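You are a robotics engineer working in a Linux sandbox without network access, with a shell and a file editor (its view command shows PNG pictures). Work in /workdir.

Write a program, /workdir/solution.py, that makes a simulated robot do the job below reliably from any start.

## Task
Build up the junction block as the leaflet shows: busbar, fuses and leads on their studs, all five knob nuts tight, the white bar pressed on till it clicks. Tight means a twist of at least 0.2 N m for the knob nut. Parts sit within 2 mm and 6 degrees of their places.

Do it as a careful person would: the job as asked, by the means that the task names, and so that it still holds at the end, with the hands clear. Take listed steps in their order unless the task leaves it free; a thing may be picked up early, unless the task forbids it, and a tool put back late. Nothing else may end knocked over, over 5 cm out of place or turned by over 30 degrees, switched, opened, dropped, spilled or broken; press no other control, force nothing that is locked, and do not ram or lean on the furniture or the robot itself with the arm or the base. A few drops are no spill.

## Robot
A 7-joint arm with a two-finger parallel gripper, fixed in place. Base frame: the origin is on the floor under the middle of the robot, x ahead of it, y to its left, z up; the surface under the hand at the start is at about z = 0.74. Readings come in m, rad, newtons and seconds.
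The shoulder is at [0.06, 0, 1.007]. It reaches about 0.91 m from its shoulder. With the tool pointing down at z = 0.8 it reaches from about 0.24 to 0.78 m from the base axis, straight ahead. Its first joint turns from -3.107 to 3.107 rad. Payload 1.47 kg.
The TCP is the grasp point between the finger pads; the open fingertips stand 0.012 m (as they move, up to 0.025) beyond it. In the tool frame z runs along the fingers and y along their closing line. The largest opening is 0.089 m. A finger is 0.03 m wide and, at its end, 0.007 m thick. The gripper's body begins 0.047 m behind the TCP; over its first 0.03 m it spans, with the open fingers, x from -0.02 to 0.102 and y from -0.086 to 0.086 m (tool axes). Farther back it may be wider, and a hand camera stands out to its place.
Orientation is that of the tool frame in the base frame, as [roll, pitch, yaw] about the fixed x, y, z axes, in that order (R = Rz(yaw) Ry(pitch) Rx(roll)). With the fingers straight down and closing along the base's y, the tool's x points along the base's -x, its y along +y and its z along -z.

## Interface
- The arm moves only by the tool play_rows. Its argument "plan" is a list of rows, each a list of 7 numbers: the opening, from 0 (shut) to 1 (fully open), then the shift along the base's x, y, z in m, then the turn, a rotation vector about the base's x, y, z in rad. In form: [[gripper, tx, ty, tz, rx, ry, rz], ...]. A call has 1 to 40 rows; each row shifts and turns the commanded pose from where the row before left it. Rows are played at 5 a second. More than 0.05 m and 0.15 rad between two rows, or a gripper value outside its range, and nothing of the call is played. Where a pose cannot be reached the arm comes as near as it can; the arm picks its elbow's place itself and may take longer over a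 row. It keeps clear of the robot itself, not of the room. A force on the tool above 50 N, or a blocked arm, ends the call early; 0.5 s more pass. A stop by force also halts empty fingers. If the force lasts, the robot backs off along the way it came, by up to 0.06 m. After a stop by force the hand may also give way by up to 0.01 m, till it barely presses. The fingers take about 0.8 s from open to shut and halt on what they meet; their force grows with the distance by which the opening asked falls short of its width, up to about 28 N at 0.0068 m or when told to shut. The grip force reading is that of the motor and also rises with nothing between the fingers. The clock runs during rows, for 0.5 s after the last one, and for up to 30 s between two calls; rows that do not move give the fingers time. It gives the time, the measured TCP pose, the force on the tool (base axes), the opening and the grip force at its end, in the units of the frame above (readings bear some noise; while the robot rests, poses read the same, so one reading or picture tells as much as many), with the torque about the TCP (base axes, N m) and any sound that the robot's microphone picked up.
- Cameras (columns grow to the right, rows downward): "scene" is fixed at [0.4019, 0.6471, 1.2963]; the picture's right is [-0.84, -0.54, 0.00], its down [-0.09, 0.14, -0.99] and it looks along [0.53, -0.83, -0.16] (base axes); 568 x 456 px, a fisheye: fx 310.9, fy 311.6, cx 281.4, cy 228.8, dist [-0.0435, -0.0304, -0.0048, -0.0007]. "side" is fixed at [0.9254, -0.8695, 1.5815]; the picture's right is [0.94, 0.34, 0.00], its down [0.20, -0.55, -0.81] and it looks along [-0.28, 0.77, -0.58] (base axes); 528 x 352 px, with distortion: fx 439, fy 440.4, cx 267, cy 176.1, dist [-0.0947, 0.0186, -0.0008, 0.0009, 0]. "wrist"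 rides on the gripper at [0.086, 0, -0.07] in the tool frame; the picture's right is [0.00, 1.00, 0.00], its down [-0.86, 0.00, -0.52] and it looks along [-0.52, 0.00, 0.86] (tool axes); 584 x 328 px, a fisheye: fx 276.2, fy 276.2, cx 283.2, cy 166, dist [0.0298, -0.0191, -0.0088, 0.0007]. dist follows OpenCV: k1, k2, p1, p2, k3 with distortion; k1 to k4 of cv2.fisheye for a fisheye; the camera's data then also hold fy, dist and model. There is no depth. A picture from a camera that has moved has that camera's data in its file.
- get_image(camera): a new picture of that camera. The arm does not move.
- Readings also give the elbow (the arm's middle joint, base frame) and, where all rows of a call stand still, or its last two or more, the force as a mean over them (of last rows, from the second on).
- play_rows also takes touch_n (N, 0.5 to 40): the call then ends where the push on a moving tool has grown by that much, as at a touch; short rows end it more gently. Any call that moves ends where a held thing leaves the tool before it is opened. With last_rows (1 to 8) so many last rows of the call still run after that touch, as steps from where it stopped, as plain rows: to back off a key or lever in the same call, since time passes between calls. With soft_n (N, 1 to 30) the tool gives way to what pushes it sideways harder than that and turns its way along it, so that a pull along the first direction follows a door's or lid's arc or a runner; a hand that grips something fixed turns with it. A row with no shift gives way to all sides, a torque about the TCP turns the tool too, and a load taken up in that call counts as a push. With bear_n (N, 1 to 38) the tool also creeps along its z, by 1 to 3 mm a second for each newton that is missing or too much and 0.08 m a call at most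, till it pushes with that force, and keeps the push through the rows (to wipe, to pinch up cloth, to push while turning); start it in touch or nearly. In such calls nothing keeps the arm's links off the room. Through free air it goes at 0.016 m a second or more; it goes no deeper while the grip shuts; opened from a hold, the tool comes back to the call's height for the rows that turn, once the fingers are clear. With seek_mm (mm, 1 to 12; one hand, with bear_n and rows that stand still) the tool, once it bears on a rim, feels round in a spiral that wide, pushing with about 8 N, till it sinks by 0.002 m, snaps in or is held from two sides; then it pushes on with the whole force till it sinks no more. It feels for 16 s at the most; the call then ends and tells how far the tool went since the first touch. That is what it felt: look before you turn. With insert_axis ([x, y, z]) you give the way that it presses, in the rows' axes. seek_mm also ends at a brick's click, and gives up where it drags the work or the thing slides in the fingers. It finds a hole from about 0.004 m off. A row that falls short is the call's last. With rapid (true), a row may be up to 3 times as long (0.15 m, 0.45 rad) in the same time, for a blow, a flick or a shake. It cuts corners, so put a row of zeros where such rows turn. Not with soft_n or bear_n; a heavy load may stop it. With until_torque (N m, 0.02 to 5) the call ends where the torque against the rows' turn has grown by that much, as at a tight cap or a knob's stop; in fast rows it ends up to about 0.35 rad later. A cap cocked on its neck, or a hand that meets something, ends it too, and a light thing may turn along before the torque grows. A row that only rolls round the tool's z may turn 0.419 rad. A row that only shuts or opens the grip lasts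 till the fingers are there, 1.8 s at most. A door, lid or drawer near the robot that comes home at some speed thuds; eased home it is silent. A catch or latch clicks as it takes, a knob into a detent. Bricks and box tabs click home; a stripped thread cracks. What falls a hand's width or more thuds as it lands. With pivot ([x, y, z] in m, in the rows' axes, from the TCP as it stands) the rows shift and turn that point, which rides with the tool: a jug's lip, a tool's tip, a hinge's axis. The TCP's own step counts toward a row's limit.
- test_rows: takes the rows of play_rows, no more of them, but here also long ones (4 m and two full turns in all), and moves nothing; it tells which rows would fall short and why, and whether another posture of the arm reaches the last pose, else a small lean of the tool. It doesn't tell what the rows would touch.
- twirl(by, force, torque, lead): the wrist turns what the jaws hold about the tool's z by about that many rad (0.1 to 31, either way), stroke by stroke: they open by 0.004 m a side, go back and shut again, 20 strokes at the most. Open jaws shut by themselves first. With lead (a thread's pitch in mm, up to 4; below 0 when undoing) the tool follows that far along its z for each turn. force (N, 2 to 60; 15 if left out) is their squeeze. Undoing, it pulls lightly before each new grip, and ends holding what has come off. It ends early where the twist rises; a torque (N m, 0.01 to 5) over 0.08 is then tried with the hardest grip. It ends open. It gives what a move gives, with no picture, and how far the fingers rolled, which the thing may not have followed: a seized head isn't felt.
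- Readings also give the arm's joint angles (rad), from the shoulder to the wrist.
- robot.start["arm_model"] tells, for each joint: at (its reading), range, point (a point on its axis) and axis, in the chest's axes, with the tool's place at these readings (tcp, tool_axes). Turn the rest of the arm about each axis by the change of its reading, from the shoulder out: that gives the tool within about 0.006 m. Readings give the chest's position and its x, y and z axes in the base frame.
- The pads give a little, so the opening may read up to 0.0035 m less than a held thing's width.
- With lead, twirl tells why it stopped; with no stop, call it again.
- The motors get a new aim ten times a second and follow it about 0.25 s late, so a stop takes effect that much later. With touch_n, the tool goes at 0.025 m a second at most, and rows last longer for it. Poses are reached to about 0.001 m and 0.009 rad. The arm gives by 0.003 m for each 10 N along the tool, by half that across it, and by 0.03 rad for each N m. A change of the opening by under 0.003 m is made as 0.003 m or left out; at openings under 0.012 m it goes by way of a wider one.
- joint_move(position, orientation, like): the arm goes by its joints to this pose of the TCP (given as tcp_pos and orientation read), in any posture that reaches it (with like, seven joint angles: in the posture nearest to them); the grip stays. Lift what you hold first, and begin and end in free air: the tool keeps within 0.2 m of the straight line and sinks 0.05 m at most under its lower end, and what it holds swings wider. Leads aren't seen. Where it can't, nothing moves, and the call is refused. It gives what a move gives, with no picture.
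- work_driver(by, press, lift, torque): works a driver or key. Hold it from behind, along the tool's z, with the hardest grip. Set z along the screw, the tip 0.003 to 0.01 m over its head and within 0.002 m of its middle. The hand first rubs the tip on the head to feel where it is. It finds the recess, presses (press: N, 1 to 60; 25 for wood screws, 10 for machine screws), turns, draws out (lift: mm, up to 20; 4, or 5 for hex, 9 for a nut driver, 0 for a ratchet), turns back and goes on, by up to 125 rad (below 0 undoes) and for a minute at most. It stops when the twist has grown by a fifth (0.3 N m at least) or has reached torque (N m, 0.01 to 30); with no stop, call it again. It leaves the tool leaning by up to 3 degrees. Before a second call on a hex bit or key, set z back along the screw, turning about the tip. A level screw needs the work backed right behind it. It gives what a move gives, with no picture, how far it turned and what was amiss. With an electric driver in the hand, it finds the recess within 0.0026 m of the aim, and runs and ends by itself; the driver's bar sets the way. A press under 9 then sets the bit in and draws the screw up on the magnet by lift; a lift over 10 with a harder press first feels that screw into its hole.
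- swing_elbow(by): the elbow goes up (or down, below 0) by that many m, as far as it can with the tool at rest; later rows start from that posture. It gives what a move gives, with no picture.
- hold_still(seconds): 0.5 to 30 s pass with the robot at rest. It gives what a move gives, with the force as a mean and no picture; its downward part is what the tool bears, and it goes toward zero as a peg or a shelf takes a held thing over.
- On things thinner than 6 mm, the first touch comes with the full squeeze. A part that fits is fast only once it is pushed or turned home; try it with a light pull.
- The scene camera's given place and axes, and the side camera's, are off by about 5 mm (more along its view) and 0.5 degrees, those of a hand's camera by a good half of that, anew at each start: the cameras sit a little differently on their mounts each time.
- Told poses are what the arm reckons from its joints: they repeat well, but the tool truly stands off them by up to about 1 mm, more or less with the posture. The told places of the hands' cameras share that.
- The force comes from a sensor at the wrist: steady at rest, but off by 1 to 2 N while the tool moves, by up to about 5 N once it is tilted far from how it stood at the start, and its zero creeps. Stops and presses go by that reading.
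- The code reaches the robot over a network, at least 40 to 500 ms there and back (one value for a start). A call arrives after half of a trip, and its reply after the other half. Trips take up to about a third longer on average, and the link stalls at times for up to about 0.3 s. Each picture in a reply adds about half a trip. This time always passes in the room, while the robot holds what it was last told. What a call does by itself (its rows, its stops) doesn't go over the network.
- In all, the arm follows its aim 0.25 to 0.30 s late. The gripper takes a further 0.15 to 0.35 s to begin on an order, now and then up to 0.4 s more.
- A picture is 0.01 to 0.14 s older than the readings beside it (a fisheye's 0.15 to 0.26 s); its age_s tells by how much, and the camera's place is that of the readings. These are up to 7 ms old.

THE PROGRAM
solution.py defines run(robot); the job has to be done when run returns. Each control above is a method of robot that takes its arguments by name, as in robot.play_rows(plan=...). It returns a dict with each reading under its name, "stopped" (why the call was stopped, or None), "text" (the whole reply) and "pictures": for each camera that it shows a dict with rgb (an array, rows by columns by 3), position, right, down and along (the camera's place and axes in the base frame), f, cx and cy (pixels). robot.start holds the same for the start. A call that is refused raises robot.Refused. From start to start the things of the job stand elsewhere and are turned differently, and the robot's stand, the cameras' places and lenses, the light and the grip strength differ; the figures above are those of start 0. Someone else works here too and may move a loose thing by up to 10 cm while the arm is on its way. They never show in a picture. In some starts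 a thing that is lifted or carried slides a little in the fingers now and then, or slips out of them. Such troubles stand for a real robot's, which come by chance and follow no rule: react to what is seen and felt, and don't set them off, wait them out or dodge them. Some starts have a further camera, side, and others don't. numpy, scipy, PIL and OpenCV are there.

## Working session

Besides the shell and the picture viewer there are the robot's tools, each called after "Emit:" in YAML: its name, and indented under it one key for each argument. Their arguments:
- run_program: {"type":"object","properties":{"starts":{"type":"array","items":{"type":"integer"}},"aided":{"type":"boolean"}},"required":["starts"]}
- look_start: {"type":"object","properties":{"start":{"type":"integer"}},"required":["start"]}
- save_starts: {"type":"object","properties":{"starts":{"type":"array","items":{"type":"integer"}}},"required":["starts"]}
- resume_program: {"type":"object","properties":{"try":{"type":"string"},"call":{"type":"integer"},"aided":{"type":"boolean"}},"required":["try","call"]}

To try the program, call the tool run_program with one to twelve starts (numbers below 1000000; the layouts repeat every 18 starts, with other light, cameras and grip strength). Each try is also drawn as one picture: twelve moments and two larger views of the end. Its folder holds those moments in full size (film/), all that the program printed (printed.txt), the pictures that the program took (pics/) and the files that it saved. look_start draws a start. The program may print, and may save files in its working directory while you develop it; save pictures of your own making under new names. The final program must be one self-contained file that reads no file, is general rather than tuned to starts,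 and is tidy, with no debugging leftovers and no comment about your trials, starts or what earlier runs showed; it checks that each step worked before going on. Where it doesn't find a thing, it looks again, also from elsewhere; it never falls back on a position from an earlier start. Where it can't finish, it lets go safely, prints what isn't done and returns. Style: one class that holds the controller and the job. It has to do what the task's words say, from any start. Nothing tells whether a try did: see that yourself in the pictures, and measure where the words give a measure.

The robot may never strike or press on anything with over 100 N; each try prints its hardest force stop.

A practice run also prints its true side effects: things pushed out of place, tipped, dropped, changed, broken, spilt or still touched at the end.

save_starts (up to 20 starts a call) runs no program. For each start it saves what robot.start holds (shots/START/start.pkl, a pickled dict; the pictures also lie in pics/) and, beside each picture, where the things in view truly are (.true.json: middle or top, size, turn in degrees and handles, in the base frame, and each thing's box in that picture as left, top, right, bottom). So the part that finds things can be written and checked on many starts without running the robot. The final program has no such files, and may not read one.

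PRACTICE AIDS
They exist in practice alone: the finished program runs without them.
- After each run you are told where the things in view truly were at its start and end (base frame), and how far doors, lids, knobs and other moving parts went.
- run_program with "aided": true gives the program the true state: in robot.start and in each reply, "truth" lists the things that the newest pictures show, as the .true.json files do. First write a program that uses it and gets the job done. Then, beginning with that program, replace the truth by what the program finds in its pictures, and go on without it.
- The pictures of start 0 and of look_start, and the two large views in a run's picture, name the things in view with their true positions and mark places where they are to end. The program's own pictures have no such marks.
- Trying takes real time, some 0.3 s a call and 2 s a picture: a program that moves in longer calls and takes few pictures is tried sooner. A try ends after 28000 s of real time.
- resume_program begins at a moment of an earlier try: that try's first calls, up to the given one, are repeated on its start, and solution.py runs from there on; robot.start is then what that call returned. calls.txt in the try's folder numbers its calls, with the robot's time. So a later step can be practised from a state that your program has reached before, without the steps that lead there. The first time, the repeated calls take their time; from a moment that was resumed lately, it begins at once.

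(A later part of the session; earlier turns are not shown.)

```bash
cd /workdir && sed -n 421,900p src/c_job.py; cat src/z_dev.py; cat dev/lib.py
```

```text
    def locate(self, part):
        """Measures the part from close by. If it is gone, looks for it farther and farther off."""
        for scope in ('near', 'wide', 'all', None):
            views = self.look_at(middle(part), 2, 150 + 0.4 * part.shape.radius, part)
            if self.identify(part, views):
                return
            area = grid((*middle(part)[:2], self.table_z + 10), 220, 2)
            if scope == 'wide':
                views = self.look_at(middle(part), 3, 320, part)
            elif scope == 'all':
                views, area = self.look_around(), grid((300, 0, self.table_z + 10), 950, 3)
            if scope:
                gain = mosaic(views, area, self.scenery(part))[0]
                pose = self.search(part.name, part.shape, views, area, gain, 7, part)
                part.pose = part.pose if pose is None else pose
        self.things = self.known(part)
        raise RuntimeError('it was not found')

    def inspect(self, view):
        """Measures how the held part sits in the jaws."""
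        part, pads = self.held, self.tool @ shift(z=TIP - 5)

        def fitted(move, freedom):
            return fit_edges(part.shape, pads @ move @ inv(pads) @ self.tool @ part.grip, [view], [],
                             freedom, pads)

        best = fitted(np.eye(4), GRIPPED)
        loose = fitted(np.eye(4), SLIPPED)
        trace('inspect', part, best, loose, self)
        if best.support < 0.4 or loose.support > best.support + 0.08:
            fits = [fitted(shift(x, 0, z) @ turn(y=pitch), SLIPPED)
                    for x, z, pitch in product((-8, -4, 0, 4, 8), (0, 4), (-0.2, 0, 0.2))]
            slipped = max(fits, key=lambda fit: fit.support)
            trace('slipped', part, best, slipped, self)
            if slipped.support > best.support + 0.08:
                best = slipped
        part.grip = inv(self.tool) @ best.pose

    # ---------------------------------------------------------------------------------- gripping

    def grasps(self, part, tiers=4):
        """The hand's poses for taking the part that are in reach and clear, the best first.

        Tier 0 holds those that bring the part on: to its place, or a lying nut a quarter turn
        toward upright. The others only serve to move it to where one of those can be had.
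        """
        kind, pose, cloud = part.kind, part.pose, self.cloud(part)
        pitches = (0, 0.3, -0.3, 0.55, 0.8, 1.0)
        if part.name != 'nut':
            headings = bearing(pose[:, 0]) + np.array([0, pi])
            choices = [(int(pitch != 0 or along != 0 or (kind.turns == 1 and heading != headings[0]))
                        + (abs(pitch) > 0.6) + 2 * (skew != 0), kind, along, 0, heading, pitch, skew)
                       for along, heading, pitch, skew in product(
                           (0, *kind.others), headings, pitches, (0, -0.3, 0.3, -0.6, 0.6))]
        elif tilt(pose) < 0.6:
            choices = [(int(pitch != 0 or aside != 0) + (abs(pitch) > 0.6), kind, 0, aside, heading, pitch, 0)
                       for aside, heading, pitch in product((0, -7, 7), np.arange(24) * pi / 12, pitches)]
        elif tilt(pose) > 2.3:
            choices = [(int(pitch != PITCH_LIMITS[0]) + (abs(pitch) > 0.6), NECK, 0, aside, heading, pitch, 0)
                       for aside, heading, pitch in product((-4, -9), np.arange(24) * pi / 12,
                                                            (PITCH_LIMITS[0], *pitches))]
        else:
            rising = max(PITCH_LIMITS[1] - 0.05 - tilt(pose), PITCH_LIMITS[0])
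            choices = [(int(pitch != rising or half != 0) + (abs(pitch) > 0.6) + 2 * (skew != 0), kind, 0, 0,
                        bearing(pose[:, 2]) + half, pitch, skew)
                       for half, pitch, skew in product((0, pi), (rising, *pitches), (0, -0.4, 0.4))]
        floor = lowest(part) + 1.3
        if part.name == 'busbar':
            floor -= 4 if floor > self.table_z + 16 else 0.8
        for tier in range(tiers):
            found = []
            for _, hold, along, aside, heading, pitch, skew in (c for c in choices if c[0] == tier):
                point = carried(pose, np.add(hold.point, (along, 0, 0)))
                x = aside - 12 * max(np.sin(pitch), 0)
                square = shift(*point) @ hand(heading, pitch) @ shift(-x, 0, hold.depth - TIP)
                tips = carried(square, [(-15, 0, TIP), (15, 0, TIP)])[:, 2].min()
                square = shift(z=max(floor - tips, 0)) @ square
                tool = shift(*point) @ turn(z=skew) @ shift(*-point) @ square
                grip = inv(square) @ pose
                if not in_reach(tool) or self.headroom(tool) < 8:
                    continue
                for gap in (6, 3):
                    opening = (hold.width + 2 * gap) / np.cos(skew) + 30 * abs(np.tan(skew))
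                    swung = Record(shape=part.shape, grip=grip) if skew else None
                    room = self.clearance(tool, opening, cloud, swung)
                    if room > 1.2:
                        cost = (max(6 - room, 0) + 6 - gap + 3 * abs(pitch) + 10 * abs(skew) + abs(along) / 30
                                + 0.3 * abs(arm_state(tool)[3] - 0.7 * arm_state(self.aim)[3]))
                        found.append(Record(tool=tool, grip=grip, opening=opening, width=hold.width,
                                            cost=cost))
                        break
            yield from sorted(found, key=lambda grasp: grasp.cost)

    def pick(self, part):
        """Takes the part up from where it was measured."""
        for grasp in self.grasps(part):
            self.opening = grasp.opening
            if self.travel(shift(z=35) @ grasp.tool, grasp.tool):
                break
        else:
            raise RuntimeError('it cannot be gripped where it lies')
        view, known = self.look(), self.scenery(part)
        fit = fit_edges(part.shape, part.pose, [view], known[1:], (1, 1, *LYING[2:5], 0.02))
        fill = match(part.shape, [fit.pose], 1, 1, [view], known)
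        trace('hover', part, fit, fill, grasp, self)
        if not fill or fill[0].right < 0.7 or fit.support < 0.2:
            raise RuntimeError('it is no longer where it was')
        tool, part.pose = fit.pose @ inv(part.pose) @ grasp.tool, fit.pose
        self.play(straight(self.aim, shift(z=30) @ tool, 10))
        short = self.lower(tool[2, 3], 4)
        if short > 2.5:
            raise RuntimeError('a finger met something on the way down')
        if short > 0:
            self.play([shift(z=0.7) @ self.aim])
        self.set_opening(0)
        trace('gripped', part, short, self)
        if abs(self.width - grasp.width) > 2.5:
            raise RuntimeError('the jaws did not close on it')
        part.grip = inv(shift(z=self.aim[2, 3] - tool[2, 3]) @ tool) @ tool @ grasp.grip
        self.held = part
        self.glide(shift(z=35) @ self.aim)
        self.inspect(self.look())

    def release(self):
        """Opens the jaws and lifts them off."""
        if self.held:
            self.held.pose, self.held = self.tool @ self.held.grip, None
        self.set_opening(self.width + 8)
        self.glide(shift(z=40) @ self.aim)

    def resting_pitch(self, part):
        """The pitch of the hand at which the held part would stay as it is set down."""
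        if part.name == 'nut':
            upright = np.arctan2(part.grip[0, 2], -part.grip[2, 2])
            pitches = wrapped(upright + np.array([0, -pi / 2, pi / 2, pi]))
        else:
            pitches = wrapped(np.arctan2(part.grip[2, 0], part.grip[0, 0]) + np.array([0, pi]))
        beyond = abs(pitches.clip(*PITCH_LIMITS) - pitches)
        return pitches.clip(*PITCH_LIMITS)[np.argmin(np.maximum(beyond, 0.3))]

    def free_spots(self, part):
        """The hand's poses that set the held part down where it can be taken up well."""
        pitch, cloud = self.resting_pitch(part), self.cloud()
        spots = []
        for azimuth, radius in product(np.arange(-1.5, 1.51, 0.07), np.arange(380, 650, 35)):
            spot = arm_pose(azimuth, radius, self.table_z, 0, 0, 0)[:3, 3]
            inside = (self.table.shape.high - abs(carried(inv(self.table.pose), spot)))[:2].min()
            room = min(norm(cloud[:, :2] - spot[:2], axis=1).min(), inside - 0.7 * part.shape.radius)
            if room > 45:
                spots.append((norm(spot[:2] - self.aim[:2, 3]) + 5 * max(110 - room, 0), azimuth, spot))
        rolls = sorted(np.arange(-2.5, 2.6, 0.25), key=lambda roll: abs(abs(roll) - 1.5)
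                       if abs(pitch) > 0.4 else abs(roll - 0.5 * arm_state(self.aim)[3]))
        for tiers, (_, azimuth, spot), roll in product((1, 2), sorted(spots, key=lambda s: s[0])[:40], rolls):
            pose = resting(part.shape, hand(azimuth + roll, pitch) @ part.grip, *spot)
            tool = pose @ inv(part.grip)
            if (in_reach(tool) and self.headroom(tool) > 8
                    and self.clearance(tool, self.width + 10, cloud, part) > 18
                    and next(self.grasps(Record(**{**vars(part), 'pose': pose}), tiers), None)):
                yield tool

    def put_down(self):
        """Sets the held part down on a free patch of the table."""
        part = self.held
        for tool in self.free_spots(part):
            if not self.travel(shift(z=35) @ tool, tool):
                continue
            short = self.lower(tool[2, 3] - 6, 3)
            trace('down', part, short, self)
            if short < 12:
                return self.release()
            self.glide(shift(z=35) @ self.aim)
        raise RuntimeError('there is no room to set it down')

    # -------------------------------------------------------------------------------- assembling

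    def seat_poses(self, part, place):
        """The hand's poses that bring the held part to its place, the best first."""
        cloud, turns = self.cloud(), part.kind.turns
        if part.name == 'nut' and (abs(carried(part.grip, part.kind.point)[0]) > 1.5
                                   or part.grip[2, 2] > -np.cos(0.05)):
            return []
        wanted = 2.5 if part.name == 'nut' else 0
        tools = [place @ turn(z=2 * pi * k / turns) @ inv(part.grip) for k in range(turns)]
        tools = [tool for tool in tools if tilt(tool) > pi - 0.2 and in_reach(tool)]
        tools.sort(key=lambda tool: abs(arm_state(tool)[3] - wanted))
        return [tool for tool in tools[:3]
                if self.clearance(shift(z=3.5) @ tool, self.width + 6, cloud) > 0.5]

    def thread_on(self, part, place):
        """Lowers the held part onto its studs or pins; tells whether its grip allowed that."""
        hover, first_touch = part.kind.hover, {'nut': 9.5, 'bar': 7.5}.get(part.name, 3.5)
        tools = self.seat_poses(part, place)
        if not any(self.travel(shift(z=hover) @ tool, tool) for tool in tools):
            return False
        for nudge in ((0, 0), (0, 0), (0.9, 0), (-0.9, 0), (0, 0.9), (0, -0.9)):
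            view = self.look()
            self.inspect(view)
            part.pose = self.tool @ part.grip
            block = fit_edges(self.block.shape, self.block.pose, [view], self.known(self.block), SETTLED,
                              searches=(2, 1.5))
            target = block.pose @ inv(self.block.pose) @ place @ shift(*nudge)
            tool = min(self.seat_poses(part, target), key=lambda tool: norm(tool - self.aim), default=None)
            if tool is None or norm(rotation_vector(tool @ inv(self.aim))) > 0.5:
                return False
            self.play(straight(self.aim, shift(z=hover - 2) @ tool, 10))
            short = self.lower(tool[2, 3] - 1, 4) - 1
            trace('thread', part, short, block, target, self)
            if short < first_touch:
                return True
            self.glide(shift(z=hover) @ tool)
        return False

    def screw_down(self, place):
        """Runs the nut down its stud in long strokes, then tightens it."""
        nut, stud = self.held, shift(*place[:2, 3])
        travel = (self.aim @ nut.grip)[2, 3] - place[2, 3]
        strokes = int((travel - 0.8) / THREAD * 2 * pi / STROKE)
        for stroke in range(strokes):
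            steps = np.linspace(0, STROKE, 13)[1:]
            if stroke:
                self.set_opening(self.width + 8)
                centred = shift(*stud[:2, 3] - self.aim[:2, 3]) @ self.aim
                self.play([centred])
                self.play([centred @ turn(z=-angle) for angle in steps])
                self.set_opening(0)
            down = [self.aim @ turn(z=angle) @ shift(z=THREAD * angle / 2 / pi) for angle in steps]
            turned = self.play(down, until_torque=0.15, **({} if stroke else {'bear_n': 4}))
            self.aim = shift(z=self.tool[2, 3] - self.aim[2, 3]) @ self.aim if not stroke else self.aim
            trace('stroke', stroke, turned, place, self)
            if not turned:
                break
        self.held = None
        nut.pose = place
        for _ in range(3):
            self.note(self.robot.twirl(by=12, force=15, lead=THREAD, torque=0.3))
            self.aim, self.opening = self.tool, self.width
            trace('twirl', place, self)
            if 'torque asked for' in self.reply['text']:
                break
        else:
            raise RuntimeError('it did not come tight')
        self.glide(shift(z=40) @ self.aim)

    def press_home(self, place):
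        """Presses the held bar down till it clicks."""
        for force in (22, 30, 38):
            self.play([], still=8, bear_n=force)
            self.aim = shift(z=self.tool[2, 3] - self.aim[2, 3]) @ self.aim
            trace('press', force, place, self)
            if 'snap' in self.reply['text'] or 'click' in self.reply['text']:
                return self.release()
        raise RuntimeError('it did not click')

    def is_seated(self, part, place):
        """Looks whether the part sits in its place."""
        view, known = self.look(), self.scenery(part)
        fit = fit_edges(part.shape, place, [view], known[1:], LYING)
        fill = match(part.shape, [fit.pose], 1, 1, [view], known)
        error = inv(place) @ fit.pose
        trace('seated', part, fit, fill, error, self)
        return (bool(fill) and fill[0].right > 0.65 and fit.support > 0.2 and norm(error[:3, 3]) < 1.8
                and (part.name == 'nut' or abs(bearing(error[:, 0])) < 0.05))

    def next_part(self, name):
        """The loose part of that name that is easiest to take."""
        for _ in range(2):
            parts = [thing for thing in self.things if thing.name == name and not thing.done]
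            if parts:
                return min(parts, key=lambda part: norm(middle(part) - self.block.pose[:3, 3])
                           + 300 * (tilt(part.pose) > 1))
            self.find_parts(self.look_around())
        raise RuntimeError('it was not found')

    def install(self, name, seat):
        """Puts one part in its place."""
        place, part, setback = self.block.pose @ seat, None, None
        for _ in range(12):
            try:
                if not any(part is thing for thing in self.things):
                    part = self.next_part(name)
                self.locate(part)
                self.pick(part)
                if not self.thread_on(part, place):
                    self.put_down()
                    continue
                if name == 'nut':
                    self.screw_down(place)
                elif name == 'bar':
                    self.press_home(place)
                else:
                    self.release()
                if not self.is_seated(part, place):
                    raise RuntimeError('it does not sit in its place')
                part.pose, part.done = place, True
                return
            except RuntimeError as error:
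                setback = error
                print(f'{name}: {error}')
                self.let_go()
        raise RuntimeError(f'{name}: {setback}')

    def let_go(self):
        """Frees the hand after a setback."""
        if self.held and self.width < 0.5 * NECK.width:
            self.held.pose, self.held = self.tool @ self.held.grip, None
        if self.held:
            self.lower(self.table_z + TIP, 3)
        self.release()

    def run(self):
        try:
            self.take_stock()
            while self.to_do:
                self.install(*self.to_do[0])
                self.to_do.pop(0)
        except (RuntimeError, self.robot.Refused) as error:
            print(f'Stopped: {error}. Not done:', ', '.join(name for name, _ in self.to_do))
        else:
            print('The junction block is built up.')
        self.play(straight(self.aim, shift(z=60) @ self.aim, 30))


def run(robot):
    JunctionBlockJob(robot).run()


# ---- development only
import pickle, time, traceback, sys, zlib
np.set_printoptions(precision=2, suppress=True, linewidth=200)
LOG = []
TRACE = []
OUT = [None]


def say(*a):
    OUT[0].write(' '.join(str(x) for x in a) + '\n'); OUT[0].flush()


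def p6(T):
    return f'[{T[0,3]:.1f} {T[1,3]:.1f} {T[2,3]:.1f} | {np.degrees(rotation_vector(T)).round(1)}]'


def trace(tag, *a):
    J = a[-1]; r = J.reply; head = f'#{len(LOG)} t={r["t"]:.0f} {tag}'
    F = f'F={np.round(r.get("mean force", r["ft_force"]), 1)} Tz={r["ft_torque"][2]:.2f} w={J.width:.1f}'
    if tag == 'identify':
        b = a[1]
        say(head, a[0], 'none' if b is None else f'at {carried(b.pose, SHAPES[a[0]].middle).round(1)} yaw {np.degrees(bearing(b.pose[:,0])):.0f} tilt {np.degrees(tilt(b.pose)):.1f} sup {b.support:.2f} right {b.fill.right:.2f} news {b.fill.news:.2f}',
            [(int(np.degrees(tilt(f.pose))), round(float(f.merit), 2)) for f in a[2]])
        if b is not None: TRACE.append((len(LOG), tag, a[0], b.pose))
    elif tag in ('inspect', 'slipped'):
        part = a[0]; pads = J.tool @ shift(z=TIP - 5)
        d = [p6(inv(pads) @ f.pose @ inv(J.tool @ part.grip) @ pads) + f' {f.support:.2f}' for f in a[1:3]]
        say(head, *d, f'w={J.width:.1f}'); TRACE.append((len(LOG), tag, part.name, a[2].pose))
    elif tag == 'hover':
        part, fit, fill, g = a[:4]
        say(head, (carried(fit.pose, part.shape.middle) - middle(part)).round(2), f'sup {fit.support:.2f} right {fill[0].right if fill else -1:.2f} cost {g.cost:.1f} state {arm_state(g.tool)} q7 {r["joint angles"][6]}')
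        TRACE.append((len(LOG), tag, part.name, fit.pose))
    elif tag in ('gripped', 'down'):
        say(head, f'short {a[1]:.1f}', F, arm_state(J.aim) if tag == 'down' else '')
    elif tag == 'thread':
        part, short, block, target = a[:4]
        say(head, f'short {short:.1f} block {(block.pose - J.block.pose)[:2, 3]} sup {block.support:.2f} off {((J.tool @ part.grip) - target)[:3, 3]}', F)
    elif tag == 'seated':
        part, fit, fill, error = a[:4]
        say(head, part.name, p6(error), f'sup {fit.support:.2f} right {fill[0].right if fill else -1:.2f}'); TRACE.append((len(LOG), tag, part.name, fit.pose))
    elif tag in ('stroke', 'twirl', 'press'):
        extra = [l for l in r['text'].split('\n') if l.startswith(('heard', 'fingers', 'strokes'))]
        say(head, *a[:-2], (J.tool - a[-2])[:3, 3], F, (r['stopped'] or '')[:70], extra)
    else:
        say(head, *a[:-1])


class Recorder:
    def __init__(s, robot):
        s.robot = robot; s.start = robot.start; s.Refused = robot.Refused

    def __getattr__(s, name):
        def call(**k):
            r = getattr(s.robot, name)(**k)
            LOG.append((name, k, r))
            if name != 'test_rows' and name != 'get_image':
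                odd = [l for l in r['text'].split('\n') if l.startswith('heard')]
                if odd or (r['stopped'] and 'as much as was asked' not in r['stopped']):
                    say(f'#{len(LOG)} t={r["t"]:.0f} !!', name, (r['stopped'] or '')[:160], odd, r['tcp_pos'], r['grip_width'])
            elif name == 'test_rows' and 'would fall short' in r:
                say(f'#{len(LOG)} test_rows', str(r['would fall short'])[:200])
            return r
        return call


def run(robot):
    import builtins
    OUT[0] = open('trace.txt', 'w')
    globals()['print'] = lambda *a: (say(f'#{len(LOG)} PRINT', *a), builtins.print(*a))
    t = time.process_time()
    job = JunctionBlockJob(Recorder(robot))
    try:
        job.run()
    except Exception:
        say(traceback.format_exc()); builtins.print(traceback.format_exc()[-600:])
    finally:
        say('cpu', time.process_time() - t, 'table', job.table_z, 'mount', p6(job.mount), 'block', job.block and p6(job.block.pose))
        pickle.dump(dict(start=robot.start, log=LOG, trace=TRACE, mount=job.mount, balance=job.balance), open('log.pkl', 'wb'))
import sys,glob,json,pickle,time,os
import numpy as np, cv2
np.set_printoptions(precision=2,suppress=True,linewidth=160)
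src=''.join(open(f).read() for f in sorted(glob.glob('/workdir/src/[a-y]_*.py')))
open('/workdir/dev/sol.py','w').write(src)
sys.path.insert(0,'/workdir/dev')
from sol import *
import sol
def tool_of(r):
    o=r['orientation']; return shift(*1000*np.array(r['tcp_pos']))@turn(z=o[2])@turn(y=o[1])@turn(x=o[0])
def log_views(path,idx=None,mount=np.eye(4),bal=None):
    L=pickle.load(open(path,'rb')); L=L if idx is None else [L[i] for i in idx]
    V=[make_view(e['pic'],tool_of(e['state']),e['state']['grip_width']*1e3,np.ones(3,np.float32),mount) for e in L]
    b=colour_balance(V) if bal is None else bal
    for v in V: v.image*=b
    return V,L
def survey(n): return log_views(glob.glob(f'/workdir/runs/00[678]_start{n}/log.pkl')[0])
def truths(n):
    out=[]
    lists=[e['truth'] or [] for e in pickle.load(open(glob.glob(f'/workdir/runs/00[678]_start{n}/log.pkl')[0],'rb'))]
    for l in lists:
        for t in l:
            if not any(o['name']==t['name'] and norm(np.subtract(o['centre'],t['centre']))<.01 for o in out): out.append(t)
    return out
def overlay(view,things,sc=2,crop=True,pad=15,known=(),gamma=.7):
    im=cv2.resize((255*(view.image[:,:,::-1].clip(0,255)/255.)**gamma).astype(np.uint8),None,fx=sc,fy=sc,interpolation=cv2.INTER_CUBIC); al=[]
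    for t in things:
        m=visible_marks(view,t,[k for k in known if k is not t])
        if len(m):
            uv=project(view,carried(t.pose,m[:,:3])); al.append(uv)
            for u,v in (uv+.5)*sc-.5: cv2.circle(im,(int(round(u)),int(round(v))),0,(255,0,255),-1)
    if crop and al:
        uv=np.vstack(al); lo=np.maximum((uv.min(0)-pad)*sc,0).astype(int);hi=((uv.max(0)+pad)*sc).astype(int); im=im[lo[1]:hi[1],lo[0]:hi[0]]
    return np.ascontiguousarray(im[::-1,::-1])
def label(im,s): return cv2.putText(np.ascontiguousarray(im),str(s),(3,16),0,.55,(0,255,255),2)
def tile(ims,name='/workdir/v/a.png',W=1800):
    rows=[[]];w=0
    for im in ims:
        if w+im.shape[1]>W and rows[-1]: rows.append([]);w=0
        rows[-1].append(im[:,:W]);w+=im.shape[1]
    out=[]
    for r in rows:
        h=max(i.shape[0] for i in r);out.append(np.hstack([np.pad(i,((0,h-i.shape[0]),(0,0),(0,0))) for i in r]))
    w=max(r.shape[1] for r in out)
    cv2.imwrite(name,np.vstack([np.pad(r,((0,0),(0,w-r.shape[1]),(0,0))) for r in out]))
PAL=np.array([(60,110,60),(0,0,0),(60,60,60),(255,255,255),(150,150,150),(0,255,255),(255,0,0),(0,0,255),(0,255,0),(0,110,220),(255,0,255)],np.uint8)
def classes(im):
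    o=material_odds(im)[...,:-1].copy(); o[...,4]*=0; return PAL[o.argmax(2)]
```

Emit:
run_program:
  starts: [6,9]

```text
start 6: the program ran to its end; ended at 847 s after 556 calls; force stops 0; side effects: none; picture: runs/009_start6/film.png
truly, at the start (base frame, m): copper busbar middle [0.546, -0.252, 0.759], turned -96.0 degrees; yellow strip fuse middle [0.354, -0.177, 0.747], turned 79.0 degrees; blue strip fuse middle [0.461, -0.51, 0.747], turned 42.0 degrees; red battery lead middle [0.498, 0.44, 0.746], turned 98.0 degrees; yellow battery lead middle [0.406, 0.155, 0.746], turned 154.0 degrees; blue battery lead middle [0.463, 0.335, 0.746], turned 84.0 degrees; knob nut middle [0.629, -0.16, 0.754], turned -132.0 degrees; knob nut middle [0.653, -0.064, 0.754], turned 130.0 degrees; knob nut middle [0.306, -0.362, 0.754], turned -172.0 degrees; knob nut middle [0.653, -0.26, 0.754], turned 81.0 degrees; knob nut middle [0.368, -0.088, 0.754], turned -73.0 degrees; white clamp bar middle [0.654, 0.169, 0.747], turned 85.0 degrees; green strip fuse middle [0.4, -0.28, 0.747], turned -90.0 degrees; nut board middle [0.52, -0.249, 0.749], turned -96.0 degrees
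truly, at the end (base frame, m): copper busbar middle [0.595, -0.001, 0.781], turned 90.0 degrees; yellow strip fuse middle [0.57, 0.055, 0.787], turned 90.0 degrees; blue strip fuse middle [0.57, -0.055, 0.787], turned 90.0 degrees; red battery lead middle [0.507, 0.0, 0.789], turned -90.0 degrees; yellow battery lead middle [0.481, 0.055, 0.791], turned -90.0 degrees; blue battery lead middle [0.482, -0.055, 0.791], turned -90.0 degrees; knob nut middle [0.525, 0.231, 0.754], turned 32.0 degrees; knob nut middle [0.595, 0.055, 0.798], turned 177.0 degrees; knob nut middle [0.306, -0.362, 0.754], turned -172.0 degrees; knob nut middle [0.653, -0.26, 0.754], turned 81.0 degrees; knob nut middle [0.368, -0.088, 0.754], turned -73.0 degrees; white clamp bar middle [0.654, 0.169, 0.747], turned 85.0 degrees; leaflet middle [0.812, -0.018, 0.873], turned -84.0 degrees
blue fuse: it does not sit in its place
yellow lead: it is no longer where it was
yellow lead: it is no longer where it was
nut: a move ended early (stopped in row 9: the held thing left the tool; the commanded pose is now the measured one)
nut: a move ended early (stopped in row 5: the held thing left the tool; the commanded pose is now the measured one)
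nut: a finger met something on the way down
Stopped: nut: a finger met something on the way down. Not done: nut, nut, nut, nut, bar

start 9: the program ran to its end; ended at 2278 s after 1340 calls; force stops 0; side effects: none; picture: runs/009_start9/film.png
truly, at the start (base frame, m): copper busbar middle [0.359, -0.475, 0.759], turned -125.0 degrees; yellow strip fuse middle [0.42, -0.126, 0.747], turned -32.0 degrees; blue strip fuse middle [0.451, -0.532, 0.747], turned 92.0 degrees; red battery lead middle [0.675, -0.058, 0.746], turned -166.0 degrees; yellow battery lead middle [0.485, -0.139, 0.746], turned -52.0 degrees; blue battery lead middle [0.771, 0.076, 0.746], turned 14.0 degrees; knob nut middle [0.23, -0.416, 0.754], turned 98.0 degrees; knob nut middle [0.511, -0.442, 0.754], turned 136.0 degrees; knob nut middle [0.149, -0.376, 0.754], turned -86.0 degrees; knob nut middle [0.386, -0.27, 0.754], turned 94.0 degrees; knob nut middle [0.562, -0.422, 0.754], turned 150.0 degrees; white clamp bar middle [0.754, -0.153, 0.747], turned -140.0 degrees; green strip fuse middle [0.262, -0.375, 0.747], turned -135.0 degrees; nut board middle [0.338, -0.46, 0.749], turned -125.0 degrees
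truly, at the end (base frame, m): copper busbar middle [0.598, -0.315, 0.781], turned -135.0 degrees; yellow strip fuse middle [0.619, -0.258, 0.787], turned 45.0 degrees; blue strip fuse middle [0.541, -0.336, 0.787], turned 45.0 degrees; red battery lead middle [0.536, -0.252, 0.789], turned -135.0 degrees; yellow battery lead middle [0.556, -0.195, 0.791], turned -135.0 degrees; blue battery lead middle [0.479, -0.273, 0.791], turned -135.0 degrees; knob nut middle [0.601, -0.24, 0.801], turned -150.0 degrees; knob nut middle [0.598, -0.315, 0.8], turned -117.0 degrees; knob nut middle [0.523, -0.318, 0.801], turned 62.0 degrees; knob nut middle [0.559, -0.354, 0.798], turned -46.0 degrees; knob nut middle [0.637, -0.276, 0.798], turned 2.0 degrees; white clamp bar middle [0.502, -0.219, 0.806], turned -135.0 degrees; green strip fuse middle [0.262, -0.375, 0.747], turned -135.0 degrees; nut board middle [0.338, -0.46, 0.749], turned -125.0 degrees; leaflet middle [0.745, -0.476, 0.873], turned -128.0 degrees
bar: a move ended early (None)
bar: a move ended early (None)
bar: a move ended early (None)
bar: a move ended early (None)
bar: a move ended early (None)
bar: a move ended early (None)
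bar: a move ended early (None)
bar: a move ended early (None)
bar: a move ended early (None)
bar: a move ended early (None)
bar: a move ended early (None)
bar: a move ended early (None)
Stopped: bar: a move ended early (None). Not done: bar
```

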